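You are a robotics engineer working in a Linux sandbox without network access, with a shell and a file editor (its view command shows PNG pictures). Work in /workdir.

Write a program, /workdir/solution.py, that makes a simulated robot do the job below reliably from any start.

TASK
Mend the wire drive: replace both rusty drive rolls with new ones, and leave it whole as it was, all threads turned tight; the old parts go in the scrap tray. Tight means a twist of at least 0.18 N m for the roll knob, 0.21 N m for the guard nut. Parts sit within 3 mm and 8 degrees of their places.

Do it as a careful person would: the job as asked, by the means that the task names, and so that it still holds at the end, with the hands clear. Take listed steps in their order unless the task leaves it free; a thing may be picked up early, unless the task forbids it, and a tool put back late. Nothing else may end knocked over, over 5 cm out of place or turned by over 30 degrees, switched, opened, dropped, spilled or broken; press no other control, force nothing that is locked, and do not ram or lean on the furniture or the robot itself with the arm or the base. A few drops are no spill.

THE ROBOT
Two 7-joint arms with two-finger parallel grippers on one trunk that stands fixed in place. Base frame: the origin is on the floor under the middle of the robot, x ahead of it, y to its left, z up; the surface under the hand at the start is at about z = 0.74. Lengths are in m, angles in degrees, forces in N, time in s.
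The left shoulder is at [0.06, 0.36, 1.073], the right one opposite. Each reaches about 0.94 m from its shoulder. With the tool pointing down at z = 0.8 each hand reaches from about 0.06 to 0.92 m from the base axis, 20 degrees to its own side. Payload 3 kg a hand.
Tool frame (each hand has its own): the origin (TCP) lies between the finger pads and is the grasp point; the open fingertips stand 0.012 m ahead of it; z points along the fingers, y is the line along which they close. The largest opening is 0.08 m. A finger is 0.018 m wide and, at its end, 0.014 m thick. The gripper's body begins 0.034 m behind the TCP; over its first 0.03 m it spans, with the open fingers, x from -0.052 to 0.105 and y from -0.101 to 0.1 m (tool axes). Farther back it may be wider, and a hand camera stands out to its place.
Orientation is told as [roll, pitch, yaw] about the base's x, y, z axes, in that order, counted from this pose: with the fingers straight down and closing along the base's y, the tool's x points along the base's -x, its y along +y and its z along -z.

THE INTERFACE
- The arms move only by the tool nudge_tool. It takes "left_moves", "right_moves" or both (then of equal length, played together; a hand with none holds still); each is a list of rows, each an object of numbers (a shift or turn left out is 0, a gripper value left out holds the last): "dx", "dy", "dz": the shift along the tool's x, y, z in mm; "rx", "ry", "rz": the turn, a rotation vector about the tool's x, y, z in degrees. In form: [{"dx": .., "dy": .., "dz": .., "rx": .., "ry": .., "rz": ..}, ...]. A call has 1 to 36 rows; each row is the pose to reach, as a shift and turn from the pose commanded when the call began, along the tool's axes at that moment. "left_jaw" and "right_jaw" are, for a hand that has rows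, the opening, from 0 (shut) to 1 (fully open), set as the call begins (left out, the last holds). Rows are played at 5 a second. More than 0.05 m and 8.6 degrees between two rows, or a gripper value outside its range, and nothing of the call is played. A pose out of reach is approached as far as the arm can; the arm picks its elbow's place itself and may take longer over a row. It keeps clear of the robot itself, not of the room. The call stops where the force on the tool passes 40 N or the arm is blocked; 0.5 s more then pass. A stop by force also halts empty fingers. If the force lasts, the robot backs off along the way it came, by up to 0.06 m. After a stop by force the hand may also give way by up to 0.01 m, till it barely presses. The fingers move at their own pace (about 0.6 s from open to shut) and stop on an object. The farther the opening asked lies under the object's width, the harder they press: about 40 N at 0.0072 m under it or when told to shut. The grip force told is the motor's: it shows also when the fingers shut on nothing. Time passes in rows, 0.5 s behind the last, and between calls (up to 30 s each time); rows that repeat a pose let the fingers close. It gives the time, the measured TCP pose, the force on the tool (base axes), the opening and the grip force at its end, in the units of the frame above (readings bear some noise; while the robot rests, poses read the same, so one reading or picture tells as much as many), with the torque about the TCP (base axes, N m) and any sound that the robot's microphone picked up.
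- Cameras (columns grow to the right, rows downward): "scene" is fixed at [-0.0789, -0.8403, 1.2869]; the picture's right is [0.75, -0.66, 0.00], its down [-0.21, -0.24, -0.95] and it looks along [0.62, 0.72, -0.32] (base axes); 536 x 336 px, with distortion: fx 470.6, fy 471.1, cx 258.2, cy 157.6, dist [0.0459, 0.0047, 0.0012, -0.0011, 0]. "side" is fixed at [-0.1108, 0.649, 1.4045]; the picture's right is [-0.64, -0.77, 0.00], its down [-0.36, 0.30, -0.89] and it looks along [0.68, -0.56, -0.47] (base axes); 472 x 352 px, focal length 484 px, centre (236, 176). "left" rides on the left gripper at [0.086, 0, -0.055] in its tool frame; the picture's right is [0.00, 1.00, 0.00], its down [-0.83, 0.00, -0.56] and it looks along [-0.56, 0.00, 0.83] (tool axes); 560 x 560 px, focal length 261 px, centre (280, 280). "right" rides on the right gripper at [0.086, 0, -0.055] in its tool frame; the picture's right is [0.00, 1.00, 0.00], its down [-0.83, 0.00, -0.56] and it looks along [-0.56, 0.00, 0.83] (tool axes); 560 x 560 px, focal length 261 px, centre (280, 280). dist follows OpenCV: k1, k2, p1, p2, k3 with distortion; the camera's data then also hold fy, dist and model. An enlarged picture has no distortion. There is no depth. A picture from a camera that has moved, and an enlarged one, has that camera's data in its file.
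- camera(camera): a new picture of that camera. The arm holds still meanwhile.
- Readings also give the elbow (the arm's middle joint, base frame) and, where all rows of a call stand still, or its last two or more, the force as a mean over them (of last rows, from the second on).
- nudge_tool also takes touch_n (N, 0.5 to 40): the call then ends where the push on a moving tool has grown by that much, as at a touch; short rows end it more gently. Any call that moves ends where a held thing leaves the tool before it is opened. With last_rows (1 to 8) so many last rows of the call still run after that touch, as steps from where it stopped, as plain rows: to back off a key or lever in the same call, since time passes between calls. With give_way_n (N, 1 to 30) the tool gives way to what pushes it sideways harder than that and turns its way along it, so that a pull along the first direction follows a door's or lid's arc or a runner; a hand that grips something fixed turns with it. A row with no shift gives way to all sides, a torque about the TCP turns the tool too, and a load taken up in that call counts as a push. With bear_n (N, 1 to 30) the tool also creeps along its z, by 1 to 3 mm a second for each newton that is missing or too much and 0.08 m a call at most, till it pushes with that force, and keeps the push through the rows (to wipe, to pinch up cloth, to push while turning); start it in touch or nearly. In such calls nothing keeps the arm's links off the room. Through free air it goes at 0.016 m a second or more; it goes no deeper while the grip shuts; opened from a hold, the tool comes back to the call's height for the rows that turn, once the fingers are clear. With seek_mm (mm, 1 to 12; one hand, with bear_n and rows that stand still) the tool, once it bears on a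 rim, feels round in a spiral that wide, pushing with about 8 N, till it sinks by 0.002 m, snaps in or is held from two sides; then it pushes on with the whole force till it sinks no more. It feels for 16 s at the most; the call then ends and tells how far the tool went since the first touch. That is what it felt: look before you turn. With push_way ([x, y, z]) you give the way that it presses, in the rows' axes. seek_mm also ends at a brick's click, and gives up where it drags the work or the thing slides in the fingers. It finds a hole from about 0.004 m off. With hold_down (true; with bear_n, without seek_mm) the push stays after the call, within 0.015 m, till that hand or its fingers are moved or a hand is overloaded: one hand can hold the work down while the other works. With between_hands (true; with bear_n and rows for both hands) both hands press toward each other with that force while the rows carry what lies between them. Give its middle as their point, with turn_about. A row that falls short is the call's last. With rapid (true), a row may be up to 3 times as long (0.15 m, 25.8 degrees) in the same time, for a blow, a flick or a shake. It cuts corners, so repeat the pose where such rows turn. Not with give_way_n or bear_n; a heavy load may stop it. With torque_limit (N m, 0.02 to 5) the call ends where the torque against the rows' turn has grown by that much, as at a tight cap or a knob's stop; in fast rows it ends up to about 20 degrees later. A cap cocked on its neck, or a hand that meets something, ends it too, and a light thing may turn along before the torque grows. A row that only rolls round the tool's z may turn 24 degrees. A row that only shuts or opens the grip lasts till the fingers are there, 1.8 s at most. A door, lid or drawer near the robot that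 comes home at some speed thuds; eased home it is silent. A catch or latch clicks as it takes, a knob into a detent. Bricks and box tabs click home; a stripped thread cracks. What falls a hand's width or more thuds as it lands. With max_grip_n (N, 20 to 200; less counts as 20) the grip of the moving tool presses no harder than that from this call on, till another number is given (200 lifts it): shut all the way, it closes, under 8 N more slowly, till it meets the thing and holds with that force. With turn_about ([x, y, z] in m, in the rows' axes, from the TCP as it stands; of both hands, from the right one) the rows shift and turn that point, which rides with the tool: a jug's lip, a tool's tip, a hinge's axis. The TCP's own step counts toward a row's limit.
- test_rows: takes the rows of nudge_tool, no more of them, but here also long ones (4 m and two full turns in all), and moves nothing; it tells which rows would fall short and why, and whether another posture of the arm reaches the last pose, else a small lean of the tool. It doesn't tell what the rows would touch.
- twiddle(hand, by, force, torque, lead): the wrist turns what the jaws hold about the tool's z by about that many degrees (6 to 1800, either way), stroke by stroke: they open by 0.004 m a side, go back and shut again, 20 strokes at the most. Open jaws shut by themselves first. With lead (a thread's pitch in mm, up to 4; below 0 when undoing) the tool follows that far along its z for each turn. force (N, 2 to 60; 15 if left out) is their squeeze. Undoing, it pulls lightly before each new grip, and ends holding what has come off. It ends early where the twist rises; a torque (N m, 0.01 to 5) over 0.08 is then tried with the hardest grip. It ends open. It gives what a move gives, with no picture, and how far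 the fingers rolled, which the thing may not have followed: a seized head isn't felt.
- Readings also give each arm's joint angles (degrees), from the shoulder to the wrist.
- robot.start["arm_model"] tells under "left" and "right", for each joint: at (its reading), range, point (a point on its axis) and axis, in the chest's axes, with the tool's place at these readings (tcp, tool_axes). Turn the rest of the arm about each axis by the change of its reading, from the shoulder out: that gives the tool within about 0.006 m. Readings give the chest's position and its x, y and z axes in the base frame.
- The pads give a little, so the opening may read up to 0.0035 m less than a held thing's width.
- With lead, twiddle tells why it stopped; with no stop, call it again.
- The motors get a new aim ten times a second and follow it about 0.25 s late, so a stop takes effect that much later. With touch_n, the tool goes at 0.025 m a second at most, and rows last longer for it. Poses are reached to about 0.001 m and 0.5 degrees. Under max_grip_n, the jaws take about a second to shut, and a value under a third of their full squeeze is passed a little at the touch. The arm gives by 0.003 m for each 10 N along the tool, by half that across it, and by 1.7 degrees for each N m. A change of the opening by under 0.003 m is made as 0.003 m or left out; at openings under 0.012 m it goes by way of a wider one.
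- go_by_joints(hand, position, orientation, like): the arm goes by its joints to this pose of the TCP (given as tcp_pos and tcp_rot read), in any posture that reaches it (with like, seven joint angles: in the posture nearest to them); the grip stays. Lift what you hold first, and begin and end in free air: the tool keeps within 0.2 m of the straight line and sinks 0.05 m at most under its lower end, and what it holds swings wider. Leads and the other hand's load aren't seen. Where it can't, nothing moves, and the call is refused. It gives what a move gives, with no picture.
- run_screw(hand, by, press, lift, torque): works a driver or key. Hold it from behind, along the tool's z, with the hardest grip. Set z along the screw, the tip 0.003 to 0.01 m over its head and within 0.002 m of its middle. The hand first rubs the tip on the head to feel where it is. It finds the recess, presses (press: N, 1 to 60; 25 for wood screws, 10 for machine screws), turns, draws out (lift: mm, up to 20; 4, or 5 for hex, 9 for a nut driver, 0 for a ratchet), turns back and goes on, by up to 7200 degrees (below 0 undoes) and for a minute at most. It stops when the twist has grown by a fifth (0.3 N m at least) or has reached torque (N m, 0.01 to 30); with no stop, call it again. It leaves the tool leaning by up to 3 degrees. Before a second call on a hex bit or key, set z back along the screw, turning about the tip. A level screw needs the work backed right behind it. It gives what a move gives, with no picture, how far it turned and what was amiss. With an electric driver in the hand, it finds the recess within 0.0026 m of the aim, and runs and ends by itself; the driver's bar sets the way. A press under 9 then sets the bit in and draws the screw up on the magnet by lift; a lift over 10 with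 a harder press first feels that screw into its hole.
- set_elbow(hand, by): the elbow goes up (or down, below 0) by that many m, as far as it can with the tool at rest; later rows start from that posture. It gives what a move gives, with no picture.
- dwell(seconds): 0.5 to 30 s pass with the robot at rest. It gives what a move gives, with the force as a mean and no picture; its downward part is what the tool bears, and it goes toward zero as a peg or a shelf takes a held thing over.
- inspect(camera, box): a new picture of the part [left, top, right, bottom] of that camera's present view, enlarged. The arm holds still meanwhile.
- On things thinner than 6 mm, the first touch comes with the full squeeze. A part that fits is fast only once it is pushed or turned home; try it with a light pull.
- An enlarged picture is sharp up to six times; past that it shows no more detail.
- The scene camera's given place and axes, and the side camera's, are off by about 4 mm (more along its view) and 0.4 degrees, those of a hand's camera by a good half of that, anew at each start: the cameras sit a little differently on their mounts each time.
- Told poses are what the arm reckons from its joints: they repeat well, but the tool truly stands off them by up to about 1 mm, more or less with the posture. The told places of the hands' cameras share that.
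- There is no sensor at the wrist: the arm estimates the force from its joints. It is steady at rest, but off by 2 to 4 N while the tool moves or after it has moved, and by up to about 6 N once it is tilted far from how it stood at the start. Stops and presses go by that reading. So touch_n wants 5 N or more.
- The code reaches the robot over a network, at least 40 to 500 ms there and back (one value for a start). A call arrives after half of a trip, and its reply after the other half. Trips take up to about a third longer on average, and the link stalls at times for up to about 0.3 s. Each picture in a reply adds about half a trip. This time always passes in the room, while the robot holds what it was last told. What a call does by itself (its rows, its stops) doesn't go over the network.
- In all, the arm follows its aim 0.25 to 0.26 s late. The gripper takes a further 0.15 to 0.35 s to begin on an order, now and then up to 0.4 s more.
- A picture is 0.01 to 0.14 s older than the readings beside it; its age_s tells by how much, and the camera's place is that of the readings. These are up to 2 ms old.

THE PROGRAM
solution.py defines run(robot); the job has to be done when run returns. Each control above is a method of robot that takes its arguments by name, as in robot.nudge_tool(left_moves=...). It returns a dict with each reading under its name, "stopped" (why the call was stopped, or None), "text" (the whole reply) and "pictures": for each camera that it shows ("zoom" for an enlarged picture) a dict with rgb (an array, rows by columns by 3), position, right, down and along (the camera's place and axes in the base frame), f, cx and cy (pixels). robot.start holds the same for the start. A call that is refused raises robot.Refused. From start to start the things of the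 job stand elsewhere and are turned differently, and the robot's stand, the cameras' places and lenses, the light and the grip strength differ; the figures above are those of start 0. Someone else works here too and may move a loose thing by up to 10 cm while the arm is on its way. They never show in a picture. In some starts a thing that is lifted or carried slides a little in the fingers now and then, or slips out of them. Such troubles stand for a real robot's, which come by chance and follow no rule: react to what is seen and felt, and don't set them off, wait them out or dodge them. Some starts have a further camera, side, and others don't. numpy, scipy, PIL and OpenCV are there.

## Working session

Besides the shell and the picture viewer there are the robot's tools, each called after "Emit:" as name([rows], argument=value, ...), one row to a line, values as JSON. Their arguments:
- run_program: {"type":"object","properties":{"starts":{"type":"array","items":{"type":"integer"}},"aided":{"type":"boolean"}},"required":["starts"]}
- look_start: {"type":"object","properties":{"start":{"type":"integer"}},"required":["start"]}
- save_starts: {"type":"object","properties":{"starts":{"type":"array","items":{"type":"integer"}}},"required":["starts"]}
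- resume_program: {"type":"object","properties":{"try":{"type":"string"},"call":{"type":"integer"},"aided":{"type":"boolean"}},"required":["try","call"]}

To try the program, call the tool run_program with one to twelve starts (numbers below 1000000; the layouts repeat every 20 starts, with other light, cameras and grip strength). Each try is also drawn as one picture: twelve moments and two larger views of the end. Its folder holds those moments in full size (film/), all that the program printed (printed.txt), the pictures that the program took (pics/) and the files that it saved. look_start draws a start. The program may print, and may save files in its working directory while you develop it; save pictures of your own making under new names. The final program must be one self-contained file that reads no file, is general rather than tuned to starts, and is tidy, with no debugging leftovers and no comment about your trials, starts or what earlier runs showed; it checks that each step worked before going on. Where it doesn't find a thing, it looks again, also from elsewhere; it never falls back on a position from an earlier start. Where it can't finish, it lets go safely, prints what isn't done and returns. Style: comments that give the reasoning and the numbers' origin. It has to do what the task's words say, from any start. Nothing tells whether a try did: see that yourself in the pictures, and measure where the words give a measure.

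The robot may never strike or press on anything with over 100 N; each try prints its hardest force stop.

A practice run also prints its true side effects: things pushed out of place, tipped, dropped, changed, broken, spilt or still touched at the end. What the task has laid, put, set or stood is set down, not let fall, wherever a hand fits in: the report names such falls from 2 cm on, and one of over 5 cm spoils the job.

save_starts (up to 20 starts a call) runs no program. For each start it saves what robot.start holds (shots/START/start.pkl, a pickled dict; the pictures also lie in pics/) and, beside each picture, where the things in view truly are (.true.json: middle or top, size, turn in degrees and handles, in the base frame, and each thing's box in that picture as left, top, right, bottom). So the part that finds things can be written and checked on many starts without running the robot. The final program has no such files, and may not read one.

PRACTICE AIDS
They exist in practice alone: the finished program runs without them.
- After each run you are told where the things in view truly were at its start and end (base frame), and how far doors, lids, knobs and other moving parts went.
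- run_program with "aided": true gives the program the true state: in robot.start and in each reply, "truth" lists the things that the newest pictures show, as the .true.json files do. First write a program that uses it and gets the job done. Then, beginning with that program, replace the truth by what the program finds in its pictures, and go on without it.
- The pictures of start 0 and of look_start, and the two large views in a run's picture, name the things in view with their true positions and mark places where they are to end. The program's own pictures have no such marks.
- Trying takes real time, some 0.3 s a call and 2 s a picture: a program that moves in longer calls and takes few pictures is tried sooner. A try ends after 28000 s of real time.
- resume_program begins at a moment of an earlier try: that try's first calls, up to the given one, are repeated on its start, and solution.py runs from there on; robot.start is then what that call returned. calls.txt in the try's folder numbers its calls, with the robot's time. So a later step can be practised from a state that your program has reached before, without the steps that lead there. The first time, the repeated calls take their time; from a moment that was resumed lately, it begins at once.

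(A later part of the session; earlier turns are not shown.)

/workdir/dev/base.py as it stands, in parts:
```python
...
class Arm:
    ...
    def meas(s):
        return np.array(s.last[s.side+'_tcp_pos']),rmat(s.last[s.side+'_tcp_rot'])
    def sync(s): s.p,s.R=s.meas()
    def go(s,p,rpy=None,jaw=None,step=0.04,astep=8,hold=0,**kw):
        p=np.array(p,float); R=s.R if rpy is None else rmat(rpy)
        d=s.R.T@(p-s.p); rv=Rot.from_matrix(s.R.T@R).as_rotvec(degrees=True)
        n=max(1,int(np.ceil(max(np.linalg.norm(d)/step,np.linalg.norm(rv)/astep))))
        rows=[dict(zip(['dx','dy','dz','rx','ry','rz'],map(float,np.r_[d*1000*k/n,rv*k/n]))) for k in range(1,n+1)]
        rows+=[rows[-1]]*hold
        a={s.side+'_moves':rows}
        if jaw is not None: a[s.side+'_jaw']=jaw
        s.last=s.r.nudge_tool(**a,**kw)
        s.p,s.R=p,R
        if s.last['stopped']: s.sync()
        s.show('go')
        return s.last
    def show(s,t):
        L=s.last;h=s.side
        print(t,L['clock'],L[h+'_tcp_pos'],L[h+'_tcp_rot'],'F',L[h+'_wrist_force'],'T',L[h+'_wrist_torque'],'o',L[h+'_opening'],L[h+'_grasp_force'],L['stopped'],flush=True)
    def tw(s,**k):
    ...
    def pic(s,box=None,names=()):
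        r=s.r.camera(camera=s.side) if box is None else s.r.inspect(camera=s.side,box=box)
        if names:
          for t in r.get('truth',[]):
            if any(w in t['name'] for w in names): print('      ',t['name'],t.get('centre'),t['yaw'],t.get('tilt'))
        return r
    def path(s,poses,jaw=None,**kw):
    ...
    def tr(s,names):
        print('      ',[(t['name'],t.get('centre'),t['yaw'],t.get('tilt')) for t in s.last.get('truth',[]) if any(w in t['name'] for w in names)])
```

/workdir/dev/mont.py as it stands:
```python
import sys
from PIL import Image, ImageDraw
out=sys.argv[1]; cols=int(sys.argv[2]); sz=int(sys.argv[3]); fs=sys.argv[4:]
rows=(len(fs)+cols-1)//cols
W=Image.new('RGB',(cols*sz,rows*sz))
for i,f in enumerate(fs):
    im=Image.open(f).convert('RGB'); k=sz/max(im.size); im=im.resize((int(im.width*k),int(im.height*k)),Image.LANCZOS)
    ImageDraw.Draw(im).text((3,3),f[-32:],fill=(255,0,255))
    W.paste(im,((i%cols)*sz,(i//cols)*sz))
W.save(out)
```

View /workdir/v/m.png

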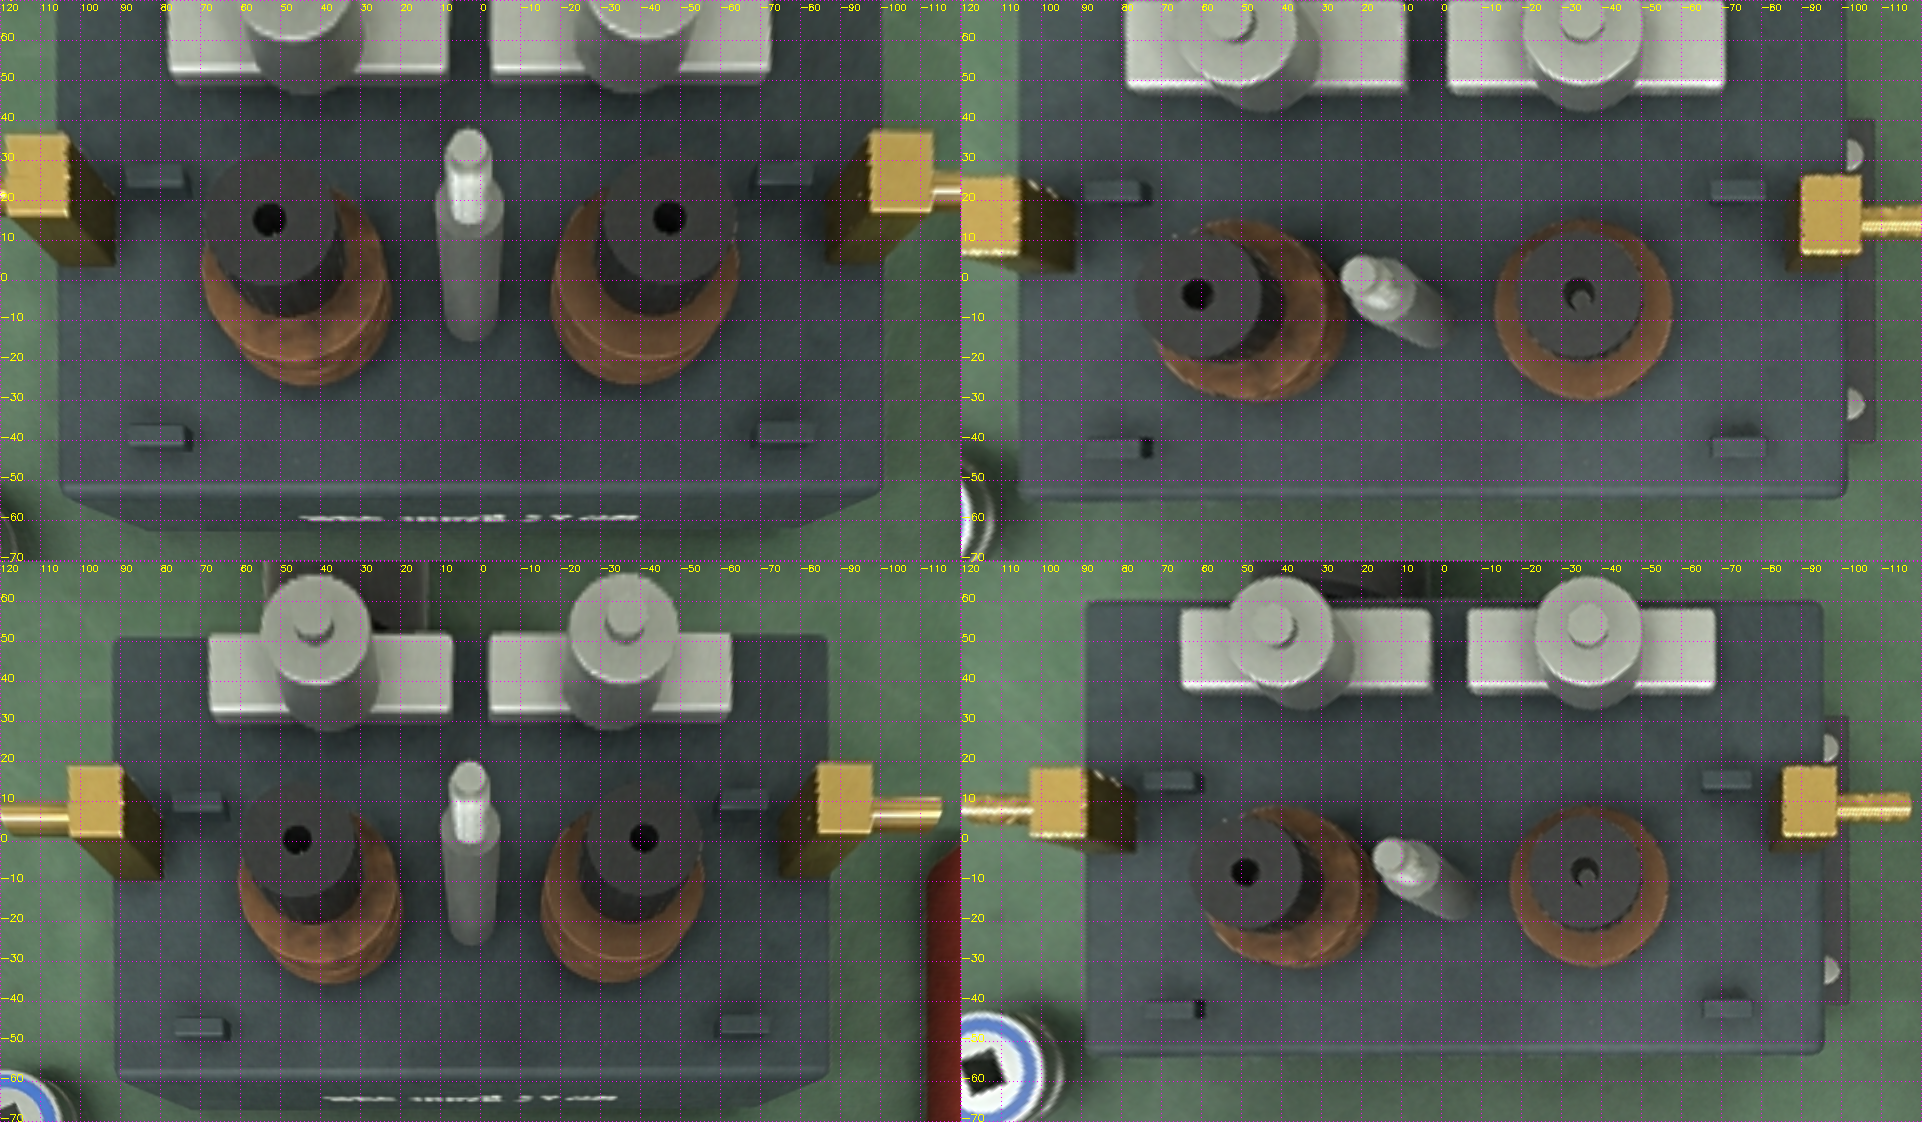

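```bash
cd /workdir; cat dev/base.py > solution.py; cat >> solution.py <<'E'
import sys
def run(robot):
    sys.stdout=open('log.txt','w')
    L=Arm(robot,'left')
    N=['roll knob','guard','drive roll']
    L.go([0.64,0.25,0.885],[0,0,-90])
    L.pic([190,260,370,440]); L.tr(['roll guard'])
    L.go([0.64,0.25,0.765])
    L.go([0.64,0.25,0.745],touch_n=5,step=0.002)
    L.go(L.p,jaw=0.5,hold=2)
    L.go([0.64,0.25,0.83]); L.pic([190,190,370,370])
    L.go([0.64,0.25,0.88],jaw=0.65)
    L.go([0.716,0.034,0.88])
    L.go([0.716,0.034,0.809],step=0.01)
    L.go(L.p,jaw=0,hold=4)
    L.pic([170,250,390,470])
    L.go([0.716,0.034,0.83],step=0.003)
    L.go([0.716,0.034,0.87],step=0.01)
    L.pic(); L.pic([220,230,340,350]); L.pic([170,250,390,470]);L.tr(['roll guard','rusty'])
    L.go([0.71,0.0,0.89]); L.go([0.68,-0.21,0.89]);L.go([0.68,-0.21,0.78])
    L.go([0.68,-0.21,0.75],touch_n=5,step=0.002)
    L.go(L.p,jaw=0.65,hold=2)
    L.go([0.68,-0.21,0.89]); L.pic()
    L.go([0.665,0.159,0.89],[0,0,-69]); L.go([0.665,0.159,0.81]); L.pic(); L.pic([210,210,350,350])
    L.go([0.665,0.159,0.754],step=0.01)
    L.go(L.p,jaw=0,hold=4)
    L.go([0.665,0.159,0.87])
    L.pic([170,250,390,470]);L.tr(['roll guard','new'])
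    L.go([0.716,0.034,0.87],[0,0,-90])
    L.go([0.716,0.034,0.835],step=0.01)
    L.pic([170,250,390,470]);L.tr(['roll guard','new'])
    L.go([0.716,0.034,0.805],touch_n=8,step=0.002)
    L.pic([170,250,390,470]);L.tr(['roll guard','new'])
    sys.stdout.flush()
E
```

```text
(no output)
```

Emit:
resume_program(try="007_start0", call=88, aided=true)

```text
start 0: the program ran to its end; ended at 390 s after 37 calls; force stops 0; side effects: none; picture: runs/008_start0/film.png
truly, at the start (base frame, m): new drive roll middle [0.665, 0.159, 0.747], turned -159.0 degrees; new drive roll middle [0.504, 0.092, 0.747], turned 149.0 degrees; roll guard middle [0.716, -0.005, 0.812], turned -90.0 degrees; guard nut middle [0.716, -0.005, 0.844], turned -90.0 degrees; rusty drive roll middle [0.716, 0.034, 0.803], turned -90.0 degrees; rusty drive roll middle [0.716, -0.044, 0.803], turned -90.0 degrees; scrap tray top [0.696, -0.23, 0.744], turned -90.0 degrees; star knob middle [0.646, -0.363, 0.753], turned -90.0 degrees; stop pin middle [0.638, -0.436, 0.775], turned -90.0 degrees; stop pin middle [0.7, -0.436, 0.775], turned -90.0 degrees; scrap tray middle [0.696, -0.23, 0.755], turned -90.0 degrees; star knob middle [0.736, -0.363, 0.753], turned -90.0 degrees; stop pin middle [0.638, -0.494, 0.775], turned -90.0 degrees; stop pin middle [0.762, -0.436, 0.775], turned -90.0 degrees; stop pin middle [0.7, -0.494, 0.775], turned -90.0 degrees; stop pin middle [0.762, -0.494, 0.775], turned -90.0 degrees
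truly, at the end (base frame, m): new drive roll middle [0.665, 0.159, 0.747], turned -159.0 degrees; new drive roll middle [0.504, 0.092, 0.747], turned 149.0 degrees; roll guard middle [0.568, -0.021, 0.762], turned -90.0 degrees; roll knob middle [0.64, 0.248, 0.748], turned -21.0 degrees; roll knob middle [0.716, -0.044, 0.818], turned -90.0 degrees; guard nut middle [0.58, 0.169, 0.75], turned -91.0 degrees; rusty drive roll middle [0.683, -0.15, 0.749], turned -90.0 degrees; rusty drive roll middle [0.716, -0.044, 0.803], turned -90.0 degrees; scrap tray top [0.696, -0.23, 0.744], turned -90.0 degrees; wire drive leaflet middle [0.981, -0.037, 0.873], turned -89.0 degrees; scrap tray middle [0.696, -0.23, 0.755], turned -90.0 degrees; stop pin middle [0.638, -0.436, 0.775], turned -90.0 degrees; stop pin middle [0.638, -0.494, 0.775], turned -90.0 degrees; star knob middle [0.646, -0.363, 0.753], turned -90.0 degrees; stop pin middle [0.7, -0.436, 0.775], turned -90.0 degrees; stop pin middle [0.7, -0.494, 0.775], turned -90.0 degrees
```

```bash
cd /workdir; R=$(ls -d runs/* | tail -1); cut -c1-230 $R/log.txt | head -70; python3 dev/mont.py v/m.png 4 450 $(ls $R/pics/*.png | grep -v 000_ | tail -12)
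```

```text
go 343.9 [0.6392, 0.2492, 0.8842] [-0.1, -0.5, -89.8] F [-0.7, -1.7, 0.4] T [0.18, -0.18, -0.13] o 0.0256 36.4 None
       [('roll guard', [0.568, -0.021, 0.762], -90.0, 0)]
go 345.3 [0.6397, 0.2491, 0.764] [0.0, -0.5, -89.7] F [0.6, -1.2, 0.6] T [-0.06, 0.17, -0.05] o 0.0253 36.0 None
go 347.2 [0.6396, 0.249, 0.7558] [-0.1, -0.5, -89.7] F [-0.7, -0.4, 1.1] T [-0.16, 0.0, 0.04] o 0.0253 35.9 stopped in row 7 (left hand): the force on the tool changed by as much as was asked; the commanded pose now lies on the ro
go 348.9 [0.6395, 0.249, 0.7558] [-0.1, -0.5, -89.7] F [-0.8, -0.3, 1.1] T [-0.16, -0.01, 0.04] o 0.0403 0.1 None
go 350.0 [0.6399, 0.2507, 0.8305] [0.0, -0.3, -90.1] F [-1.4, -1.3, 0.3] T [0.19, -0.11, -0.08] o 0.0403 0.0 None
go 351.6 [0.6399, 0.2501, 0.8792] [0.0, -0.2, -90.2] F [-0.7, -1.7, -0.8] T [0.07, -0.11, 0.01] o 0.0525 0.0 None
go 353.4 [0.7158, 0.0336, 0.8788] [-0.1, -0.1, -90.1] F [-0.6, -1.3, 1.2] T [-0.06, -0.05, -0.15] o 0.0525 0.0 None
go 355.6 [0.7153, 0.0335, 0.8081] [0.0, -0.2, -90.2] F [-0.5, -0.5, 0.2] T [0.04, -0.07, 0.22] o 0.0525 0.0 None
go 357.6 [0.7153, 0.0336, 0.8082] [0.0, -0.2, -90.2] F [0.1, -1.0, 0.3] T [0.13, 0.04, 0.18] o 0.0394 40.1 None
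go 359.8 [0.7153, 0.0334, 0.8287] [0.0, -0.2, -90.2] F [0.3, 0.1, -1.3] T [-0.1, 0.14, -0.04] o 0.0394 39.2 None
go 361.4 [0.7149, 0.0337, 0.8692] [0.0, -0.2, -90.2] F [-0.1, -0.8, -1.4] T [0.08, -0.11, -0.24] o 0.0394 40.4 None
       [('roll guard', [0.568, -0.021, 0.762], -90.0, 0), ('rusty drive roll', [0.715, 0.034, 0.864], -91.0, 0), ('rusty drive roll', [0.716, -0.044, 0.803], -90.0, 0)]
go 363.4 [0.7089, 0.0, 0.8893] [0.0, -0.2, -90.2] F [0.3, -2.6, -2.2] T [0.05, -0.02, 0.01] o 0.0394 39.6 None
go 365.2 [0.6862, -0.1507, 0.8882] [0.1, -0.3, -89.9] F [-0.8, 0.3, -1.4] T [-0.06, -0.28, 0.05] o 0.0394 40.0 None
go 367.2 [0.6839, -0.1498, 0.8026] [0.2, -0.3, -89.9] F [-1.5, -1.5, -0.2] T [0.05, -0.19, 0.04] o 0.0394 39.7 None
go 370.4 [0.6825, -0.1484, 0.7806] [0.2, -0.3, -89.9] F [-1.2, -0.4, 0.7] T [0.07, -0.12, 0.07] o 0.0394 39.9 None
go 372.0 [0.6825, -0.1484, 0.7806] [0.2, -0.3, -89.9] F [-1.2, -0.4, 1.7] T [0.07, -0.12, 0.06] o 0.0522 0.1 None
go 373.5 [0.682, -0.1481, 0.9211] [0.2, -0.4, -89.9] F [-0.9, -0.6, 1.2] T [0.0, -0.2, -0.22] o 0.0522 0.0 None
go 376.4 [0.6679, 0.2205, 0.9224] [0.4, -0.2, -69.2] F [0.3, -1.5, 1.0] T [0.11, -0.04, 0.01] o 0.0522 0.0 None
go 377.4 [0.669, 0.221, 0.842] [0.4, 0.0, -69.2] F [-1.4, 0.1, 1.8] T [-0.01, 0.01, -0.14] o 0.0522 0.0 None
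go 379.5 [0.6687, 0.2212, 0.7853] [0.3, 0.0, -69.2] F [-0.8, -0.4, 1.3] T [-0.06, -0.03, -0.03] o 0.0522 0.1 None
go 381.9 [0.6687, 0.2213, 0.7856] [0.4, 0.0, -69.2] F [-0.7, -0.3, 1.3] T [-0.08, -0.01, -0.05] o 0.0 31.0 None
go 383.1 [0.6683, 0.2212, 0.9017] [0.4, 0.0, -69.1] F [-0.6, 1.0, 0.7] T [-0.14, -0.12, -0.09] o 0.0 30.4 None
       [('new drive roll', [0.665, 0.159, 0.747], -159.0, 0), ('new drive roll', [0.504, 0.092, 0.747], 149.0, 0), ('roll guard', [0.568, -0.021, 0.762], -90.0, 0)]
go 384.6 [0.7187, 0.0955, 0.9017] [0.3, 0.3, -90.3] F [-1.5, -0.2, 1.2] T [-0.05, -0.15, -0.09] o 0.0 30.4 None
go 386.0 [0.7187, 0.0955, 0.8666] [0.4, 0.3, -90.2] F [-1.5, -1.6, 1.2] T [0.05, -0.16, -0.13] o 0.0 31.2 None
       [('new drive roll', [0.665, 0.159, 0.747], -159.0, 0), ('new drive roll', [0.504, 0.092, 0.747], 149.0, 0), ('roll guard', [0.568, -0.021, 0.762], -90.0, 0)]
go 389.8 [0.7188, 0.0958, 0.8359] [0.4, 0.3, -90.2] F [-2.5, -1.8, 1.1] T [0.17, -0.14, -0.06] o 0.0 30.9 None
       [('new drive roll', [0.665, 0.159, 0.747], -159.0, 0), ('new drive roll', [0.504, 0.092, 0.747], 149.0, 0), ('roll guard', [0.568, -0.021, 0.762], -90.0, 0)]
```

View /workdir/v/m.png

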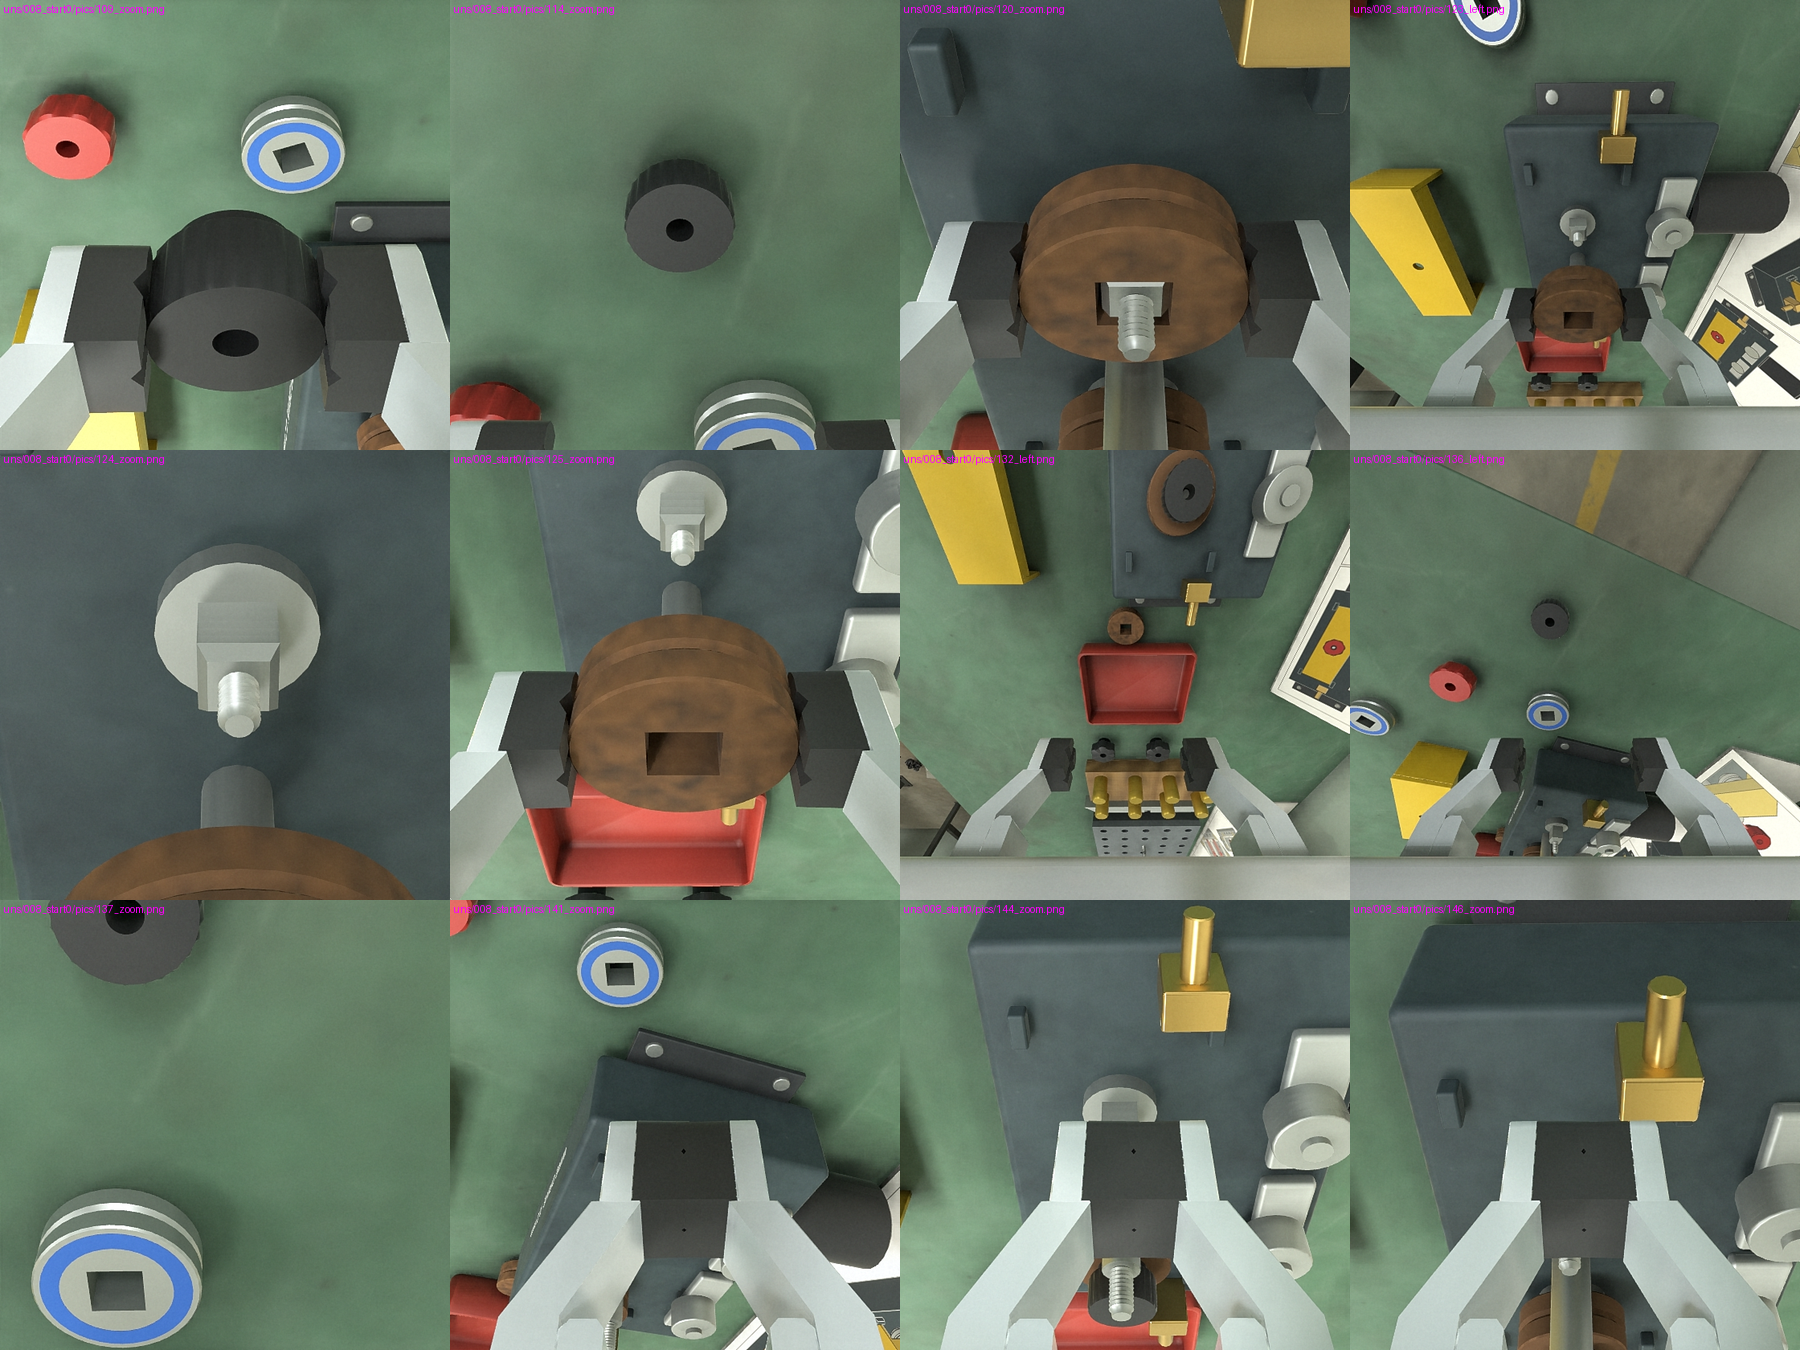

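```bash
cd /workdir; python3 - <<'E'
s=open('dev/base.py').read()
s=s.replace("if s.last['stopped']: s.sync()","if s.last['stopped'] or np.linalg.norm(s.meas()[0]-s.p)>0.006: s.sync()")
s=s.replace("L['stopped'],flush","str(L['stopped'])[:150],flush")
open('dev/base.py','w').write(s)
E
cat dev/base.py > solution.py; cat >> solution.py <<'E'
import sys
def run(robot):
    sys.stdout=open('log.txt','w')
    L=Arm(robot,'left')
    L.go([0.70,0.13,0.89],jaw=0.7)
    L.go([0.665,0.159,0.89],[0,0,-69]); L.go([0.665,0.159,0.81])
    L.go([0.665,0.159,0.754],step=0.01)
    L.go(L.p,jaw=0,hold=4)
    L.go([0.665,0.159,0.87])
    L.go([0.716,0.034,0.87],[0,0,-90])
    L.go([0.7155,0.0335,0.835],step=0.01)
    L.pic([170,250,390,470]);L.tr(['new'])
    r=L.go([0.7155,0.0335,0.805],touch_n=8,step=0.002); print(r['stopped'])
    L.pic([170,250,390,470]);L.tr(['new'])
    L.go(L.p,jaw=0.62,hold=2)
    L.go([0.716,0.034,0.87]); L.pic([190,190,370,370]); L.tr(['new'])
    L.go([0.64,0.248,0.87],jaw=0.55)
    L.go([0.64,0.248,0.756],step=0.02)
    L.go(L.p,jaw=0,hold=4)
    L.go([0.64,0.248,0.87])
    L.go([0.716,0.034,0.87],[0,0,-30])
    L.go([0.7148,0.0345,0.842],step=0.01); L.pic([190,260,370,440]); L.tr(['roll knob'])
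    L.go([0.7148,0.0345,0.825],touch_n=6,step=0.001); L.tr(['roll knob'])
    p=L.p.copy()
    for k in range(15):
        poses=[(p,-30)]*2+[(p-[0,0,0.0012*i/6],-30-20*i) for i in range(1,7)]
        r=L.path(poses,jaw=0.2)
        L.tr(['roll knob'])
        p=p-[0,0,0.00033]
        L.path([(p,-150)]*2+[(p,-150+24*i) for i in range(1,6)],jaw=0.43)
    L.pic(); L.tr(['roll knob'])
    sys.stdout.flush()
E
```

```text
(no output)
```

Emit:
resume_program(try="008_start0", call=125, aided=true)

```text
start 0: the program ran to its end; ended at 502 s after 53 calls; force stops 0; side effects: none; picture: runs/009_start0/film.png
truly, at the start (base frame, m): new drive roll middle [0.665, 0.159, 0.747], turned -159.0 degrees; new drive roll middle [0.504, 0.092, 0.747], turned 149.0 degrees; roll guard middle [0.716, -0.005, 0.812], turned -90.0 degrees; guard nut middle [0.716, -0.005, 0.844], turned -90.0 degrees; rusty drive roll middle [0.716, 0.034, 0.803], turned -90.0 degrees; rusty drive roll middle [0.716, -0.044, 0.803], turned -90.0 degrees; scrap tray top [0.696, -0.23, 0.744], turned -90.0 degrees; star knob middle [0.646, -0.363, 0.753], turned -90.0 degrees; stop pin middle [0.638, -0.436, 0.775], turned -90.0 degrees; stop pin middle [0.7, -0.436, 0.775], turned -90.0 degrees; scrap tray middle [0.696, -0.23, 0.755], turned -90.0 degrees; star knob middle [0.736, -0.363, 0.753], turned -90.0 degrees; stop pin middle [0.638, -0.494, 0.775], turned -90.0 degrees; stop pin middle [0.762, -0.436, 0.775], turned -90.0 degrees; stop pin middle [0.7, -0.494, 0.775], turned -90.0 degrees; stop pin middle [0.762, -0.494, 0.775], turned -90.0 degrees
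truly, at the end (base frame, m): new drive roll middle [0.716, 0.034, 0.803], turned -176.0 degrees; new drive roll middle [0.504, 0.092, 0.747], turned 149.0 degrees; roll guard middle [0.568, -0.021, 0.762], turned -90.0 degrees; roll knob middle [0.716, 0.034, 0.819], turned 44.0 degrees; roll knob middle [0.716, -0.044, 0.818], turned -90.0 degrees; guard nut middle [0.58, 0.169, 0.75], turned -91.0 degrees; rusty drive roll middle [0.682, -0.152, 0.747], turned -90.0 degrees; rusty drive roll middle [0.716, -0.044, 0.803], turned -90.0 degrees; scrap tray top [0.696, -0.23, 0.744], turned -90.0 degrees; wire drive leaflet middle [0.981, -0.037, 0.873], turned -89.0 degrees; scrap tray middle [0.696, -0.23, 0.755], turned -90.0 degrees; stop pin middle [0.638, -0.436, 0.775], turned -90.0 degrees; stop pin middle [0.638, -0.494, 0.775], turned -90.0 degrees; star knob middle [0.736, -0.363, 0.753], turned -90.0 degrees; star knob middle [0.646, -0.363, 0.753], turned -90.0 degrees; stop pin middle [0.7, -0.436, 0.775], turned -90.0 degrees
```

```bash
cd /workdir; R=$(ls -d runs/* | tail -1); cut -c1-280 $R/log.txt | sed "s/, ('roll knob', .0.716, -0.044.*//" | awk 'NR<42||NR>62'; python3 dev/mont.py v/m.png 5 380 $(ls $R/pics/*.png | grep -v 000_ | tail -5)
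```

```text
go 391.6 [0.7007, 0.1303, 0.8898] [0.2, 0.1, -90.2] F [0.2, -2.0, 1.6] T [0.14, -0.1, -0.01] o 0.056 0.1 None
go 392.7 [0.6651, 0.1595, 0.8896] [0.0, -0.5, -69.0] F [-1.7, -1.8, -0.2] T [0.19, -0.14, -0.05] o 0.056 0.0 None
go 393.9 [0.6653, 0.1593, 0.8092] [0.0, -0.4, -69.2] F [0.3, -1.3, 0.1] T [0.03, 0.07, -0.09] o 0.056 0.0 None
go 395.7 [0.6655, 0.1585, 0.7544] [0.0, -0.5, -69.2] F [-1.3, -1.2, 0.7] T [0.08, -0.03, 0.13] o 0.056 0.1 None
go 397.7 [0.6654, 0.1586, 0.7541] [-0.1, -0.4, -69.2] F [-1.3, -0.8, 0.5] T [0.05, -0.09, 0.11] o 0.039 39.9 None
go 399.0 [0.6653, 0.1596, 0.8698] [-0.1, -0.2, -69.1] F [-0.8, -2.9, -1.4] T [0.09, -0.2, -0.25] o 0.039 39.7 None
go 400.6 [0.7163, 0.0341, 0.87] [0.1, -0.4, -90.1] F [0.8, -0.1, -0.5] T [-0.14, 0.06, 0.1] o 0.039 40.0 None
go 402.0 [0.716, 0.0332, 0.8358] [0.2, -0.4, -90.0] F [0.2, -1.2, 0.2] T [0.07, -0.07, 0.07] o 0.039 40.1 None
       [('new drive roll', [0.716, 0.034, 0.829], -179.0, 0), ('new drive roll', [0.504, 0.092, 0.747], 149.0, 0)]
go 405.8 [0.7155, 0.0332, 0.8116] [0.1, -0.4, -90.0] F [0.5, -0.9, 1.3] T [0.04, 0.07, 0.13] o 0.039 39.9 stopped in row 15 (left hand): the force on the tool changed by as much as was asked; the commanded pose now lies on the row's line, as far along as t
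stopped in row 15 (left hand): the force on the tool changed by as much as was asked; the commanded pose now lies on the row's line, as far along as the tool got
       [('new drive roll', [0.716, 0.034, 0.803], -176.0, 0), ('new drive roll', [0.504, 0.092, 0.747], 149.0, 0)]
go 407.4 [0.7155, 0.0332, 0.8116] [0.1, -0.4, -90.0] F [0.7, -0.9, 1.7] T [0.04, 0.07, 0.13] o 0.049 0.0 None
go 408.4 [0.7167, 0.034, 0.8692] [0.1, -0.4, -90.0] F [-0.6, -1.0, -0.8] T [0.11, -0.01, -0.04] o 0.049 0.1 None
       [('new drive roll', [0.716, 0.034, 0.803], -176.0, 0), ('new drive roll', [0.504, 0.092, 0.747], 149.0, 0)]
go 410.3 [0.6403, 0.248, 0.8703] [0.2, -0.6, -90.1] F [-1.5, -1.8, 1.1] T [0.28, -0.18, -0.01] o 0.0442 0.1 None
go 412.1 [0.6403, 0.2486, 0.7559] [0.1, -0.4, -90.0] F [0.5, -1.6, 1.9] T [0.09, -0.06, 0.07] o 0.0442 0.1 None
go 414.1 [0.6401, 0.2486, 0.7562] [0.1, -0.4, -90.0] F [0.7, -1.9, 2.3] T [0.07, -0.01, 0.01] o 0.0253 40.3 None
go 415.3 [0.6402, 0.2486, 0.8698] [0.0, -0.4, -90.0] F [-0.6, -0.7, -1.5] T [0.13, 0.02, -0.14] o 0.0253 39.7 None
go 417.6 [0.7163, 0.0341, 0.8692] [0.1, 0.0, -30.0] F [-1.0, -0.9, 0.9] T [-0.02, -0.05, -0.06] o 0.0253 39.7 None
go 418.8 [0.7157, 0.0347, 0.8425] [0.0, -0.2, -30.1] F [-1.2, -1.6, 0.8] T [0.04, -0.22, -0.11] o 0.0253 40.0 None
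       [('roll knob', [0.716, 0.034, 0.834], 39.0, 0)
go 422.5 [0.7153, 0.0342, 0.8323] [0.1, -0.1, -30.1] F [0.2, -1.8, 0.4] T [0.09, -0.1, -0.06] o 0.0253 40.0 stopped in row 15 (left hand): the force on the tool changed by as much as was asked; the commanded pose now lies on the row's line, as far along as t
       [('roll knob', [0.716, 0.034, 0.824], 39.0, 0)
path 424.7 [0.7159, 0.0341, 0.8318] [-0.1, 0.0, -149.7] F [2.6, -3.0, 2.8] T [-0.1, -0.14, -0.11] o 0.0253 39.7 None
       [('roll knob', [0.716, 0.034, 0.824], -80.0, 0)
path 427.1 [0.7149, 0.0342, 0.8319] [-0.1, 0.2, -29.4] F [-1.0, -1.2, 0.9] T [-0.05, -0.17, -0.02] o 0.0342 0.0 None
path 429.7 [0.7159, 0.0341, 0.8317] [-0.2, 0.1, -150.1] F [3.8, -2.2, 2.1] T [0.13, 0.08, 0.08] o 0.0253 35.7 None
       [('roll knob', [0.716, 0.034, 0.823], 161.0, 0)
path 432.5 [0.7154, 0.0354, 0.8319] [-0.2, 0.2, -29.5] F [-0.7, -0.2, 1.1] T [-0.13, -0.03, -0.15] o 0.0342 0.0 None
path 434.9 [0.7161, 0.0342, 0.8314] [-0.3, 0.1, -150.3] F [2.2, -3.5, 1.8] T [0.14, -0.14, -0.07] o 0.0253 35.3 None
       [('roll knob', [0.716, 0.034, 0.823], 41.0, 0)
path 437.7 [0.7152, 0.0351, 0.831] [-0.1, 0.4, -29.4] F [-1.1, -1.1, 1.5] T [0.1, -0.11, -0.04] o 0.0342 0.1 None
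path 440.3 [0.7163, 0.0344, 0.8304] [-0.1, 0.0, -150.2] F [3.3, -3.2, 2.0] T [0.39, -0.13, 0.14] o 0.0253 36.4 None
       [('roll knob', [0.716, 0.034, 0.823], -78.0, 0)
path 443.1 [0.7158, 0.0348, 0.8306] [0.0, 0.0, -29.4] F [0.4, -0.8, 1.5] T [0.0, 0.13, -0.06] o 0.0342 0.2 None
path 445.7 [0.7158, 0.0341, 0.8303] [-0.2, 0.1, -150.4] F [2.1, -2.8, 2.6] T [0.04, 0.1, -0.12] o 0.0253 35.6 None
       [('roll knob', [0.716, 0.034, 0.822], 162.0, 0)
path 448.4 [0.7155, 0.0348, 0.8301] [0.1, 0.3, -29.7] F [-0.3, -0.2, 0.5] T [0.03, 0.0, 0.05] o 0.0342 0.1 None
path 451.0 [0.7158, 0.0339, 0.8299] [-0.1, -0.1, -150.3] F [2.1, -3.4, 0.3] T [0.04, -0.06, -0.1] o 0.0253 35.3 None
       [('roll knob', [0.716, 0.034, 0.822], 43.0, 0)
path 491.4 [0.7145, 0.0338, 0.8268] [0.2, 0.3, -29.9] F [-1.1, -0.4, 1.8] T [0.02, -0.08, -0.2] o 0.0342 0.1 None
path 493.9 [0.7163, 0.0344, 0.8264] [0.1, 0.0, -150.1] F [2.2, -0.9, 0.5] T [-0.16, -0.24, -0.06] o 0.0253 36.1 None
       [('roll knob', [0.716, 0.034, 0.819], 164.0, 0)
path 496.4 [0.7149, 0.035, 0.8269] [-0.1, 0.4, -29.7] F [-1.3, -0.7, 1.1] T [-0.04, -0.24, -0.16] o 0.0342 0.2 None
path 499.0 [0.7163, 0.0344, 0.8262] [-0.2, 0.0, -150.0] F [1.8, -2.0, 1.6] T [0.11, -0.24, -0.17] o 0.0253 35.9 None
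       [('roll knob', [0.716, 0.034, 0.819], 44.0, 0)
path 501.8 [0.715, 0.0345, 0.827] [0.1, 0.0, -29.5] F [-1.0, -0.8, 1.6] T [0.09, -0.09, 0.02] o 0.0342 0.0 None
       [('roll knob', [0.716, 0.034, 0.819], 44.0, 0)
```

View /workdir/v/m.png

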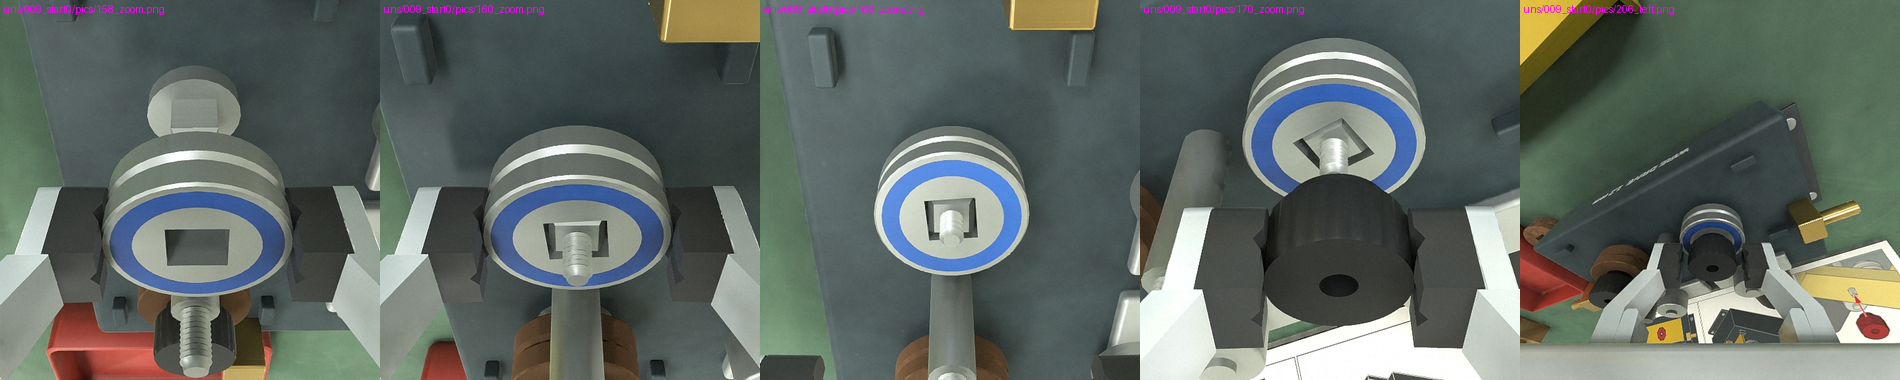

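```bash
cd /workdir; cat dev/base.py > solution.py; cat >> solution.py <<'E'
import sys
def run(robot):
    sys.stdout=open('log.txt','w')
    L=Arm(robot,'left')
    p=np.array([0.7156,0.0343,0.826])
    def short(t=''):
        r=L.last; k=[t for t in r['truth'] if t['name']=='roll knob' and t['centre'][1]>0]
        print(t,r['clock'],'yaw',r['left_tcp_rot'][2],'z',r['left_tcp_pos'][2],'Tz',r['left_wrist_torque'][2],'Fz',r['left_wrist_force'][2],'g',r['left_grasp_force'],r['left_opening'],'knob',k[0]['yaw'] if k else None,r['stopped'],flush=True)
    L.show=lambda t:None
    for k in range(5):
        r=L.path([(p,-30)]*4,jaw=0.0); short('grip')
        r=L.path([(p,-30-8*i) for i in range(1,16)],torque_limit=0.15); short('turn')
        if r['stopped']: break
        L.path([(p,-150)]*2+[(p,-150+24*i) for i in range(1,6)],jaw=0.43)
    print(r['text'])
    y=r['left_tcp_rot'][2]
    L.path([(p,y)]*4); short('hold')
    for i in range(40):
        y-=2
        if y<-150:
            L.path([(p,y)]*3,jaw=0.43); short('open')
            L.path([(p,y+20*i) for i in range(1,7)]); y+=120; short('back')
            L.path([(p,y)]*4,jaw=0); short('grip')
        L.path([(p,y)]*3); short('step %.1f'%y)
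    sys.stdout.flush()
E
```

```text
(no output)
```

Emit:
resume_program(try="009_start0", call=178, aided=true)

```text
start 0: the program ran to its end; ended at 577 s after 52 calls; force stops 0; side effects: wd knob0 is still touched; picture: runs/010_start0/film.png
truly, at the start (base frame, m): new drive roll middle [0.665, 0.159, 0.747], turned -159.0 degrees; new drive roll middle [0.504, 0.092, 0.747], turned 149.0 degrees; roll guard middle [0.716, -0.005, 0.812], turned -90.0 degrees; guard nut middle [0.716, -0.005, 0.844], turned -90.0 degrees; rusty drive roll middle [0.716, 0.034, 0.803], turned -90.0 degrees; rusty drive roll middle [0.716, -0.044, 0.803], turned -90.0 degrees; scrap tray top [0.696, -0.23, 0.744], turned -90.0 degrees; star knob middle [0.646, -0.363, 0.753], turned -90.0 degrees; stop pin middle [0.638, -0.436, 0.775], turned -90.0 degrees; stop pin middle [0.7, -0.436, 0.775], turned -90.0 degrees; scrap tray middle [0.696, -0.23, 0.755], turned -90.0 degrees; star knob middle [0.736, -0.363, 0.753], turned -90.0 degrees; stop pin middle [0.638, -0.494, 0.775], turned -90.0 degrees; stop pin middle [0.762, -0.436, 0.775], turned -90.0 degrees; stop pin middle [0.7, -0.494, 0.775], turned -90.0 degrees; stop pin middle [0.762, -0.494, 0.775], turned -90.0 degrees
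truly, at the end (base frame, m): new drive roll middle [0.716, 0.034, 0.803], turned -180.0 degrees; new drive roll middle [0.504, 0.092, 0.747], turned 149.0 degrees; roll guard middle [0.568, -0.021, 0.762], turned -90.0 degrees; roll knob middle [0.716, 0.034, 0.818], turned 43.0 degrees; roll knob middle [0.716, -0.044, 0.818], turned -90.0 degrees; guard nut middle [0.58, 0.169, 0.75], turned -91.0 degrees; rusty drive roll middle [0.682, -0.152, 0.747], turned -90.0 degrees; rusty drive roll middle [0.716, -0.044, 0.803], turned -90.0 degrees; scrap tray top [0.696, -0.23, 0.744], turned -90.0 degrees; wire drive leaflet middle [0.981, -0.037, 0.873], turned -89.0 degrees; scrap tray middle [0.696, -0.23, 0.755], turned -90.0 degrees; stop pin middle [0.638, -0.436, 0.775], turned -90.0 degrees; stop pin middle [0.638, -0.494, 0.775], turned -90.0 degrees; star knob middle [0.736, -0.363, 0.753], turned -90.0 degrees; star knob middle [0.646, -0.363, 0.753], turned -90.0 degrees; stop pin middle [0.7, -0.436, 0.775], turned -90.0 degrees
```

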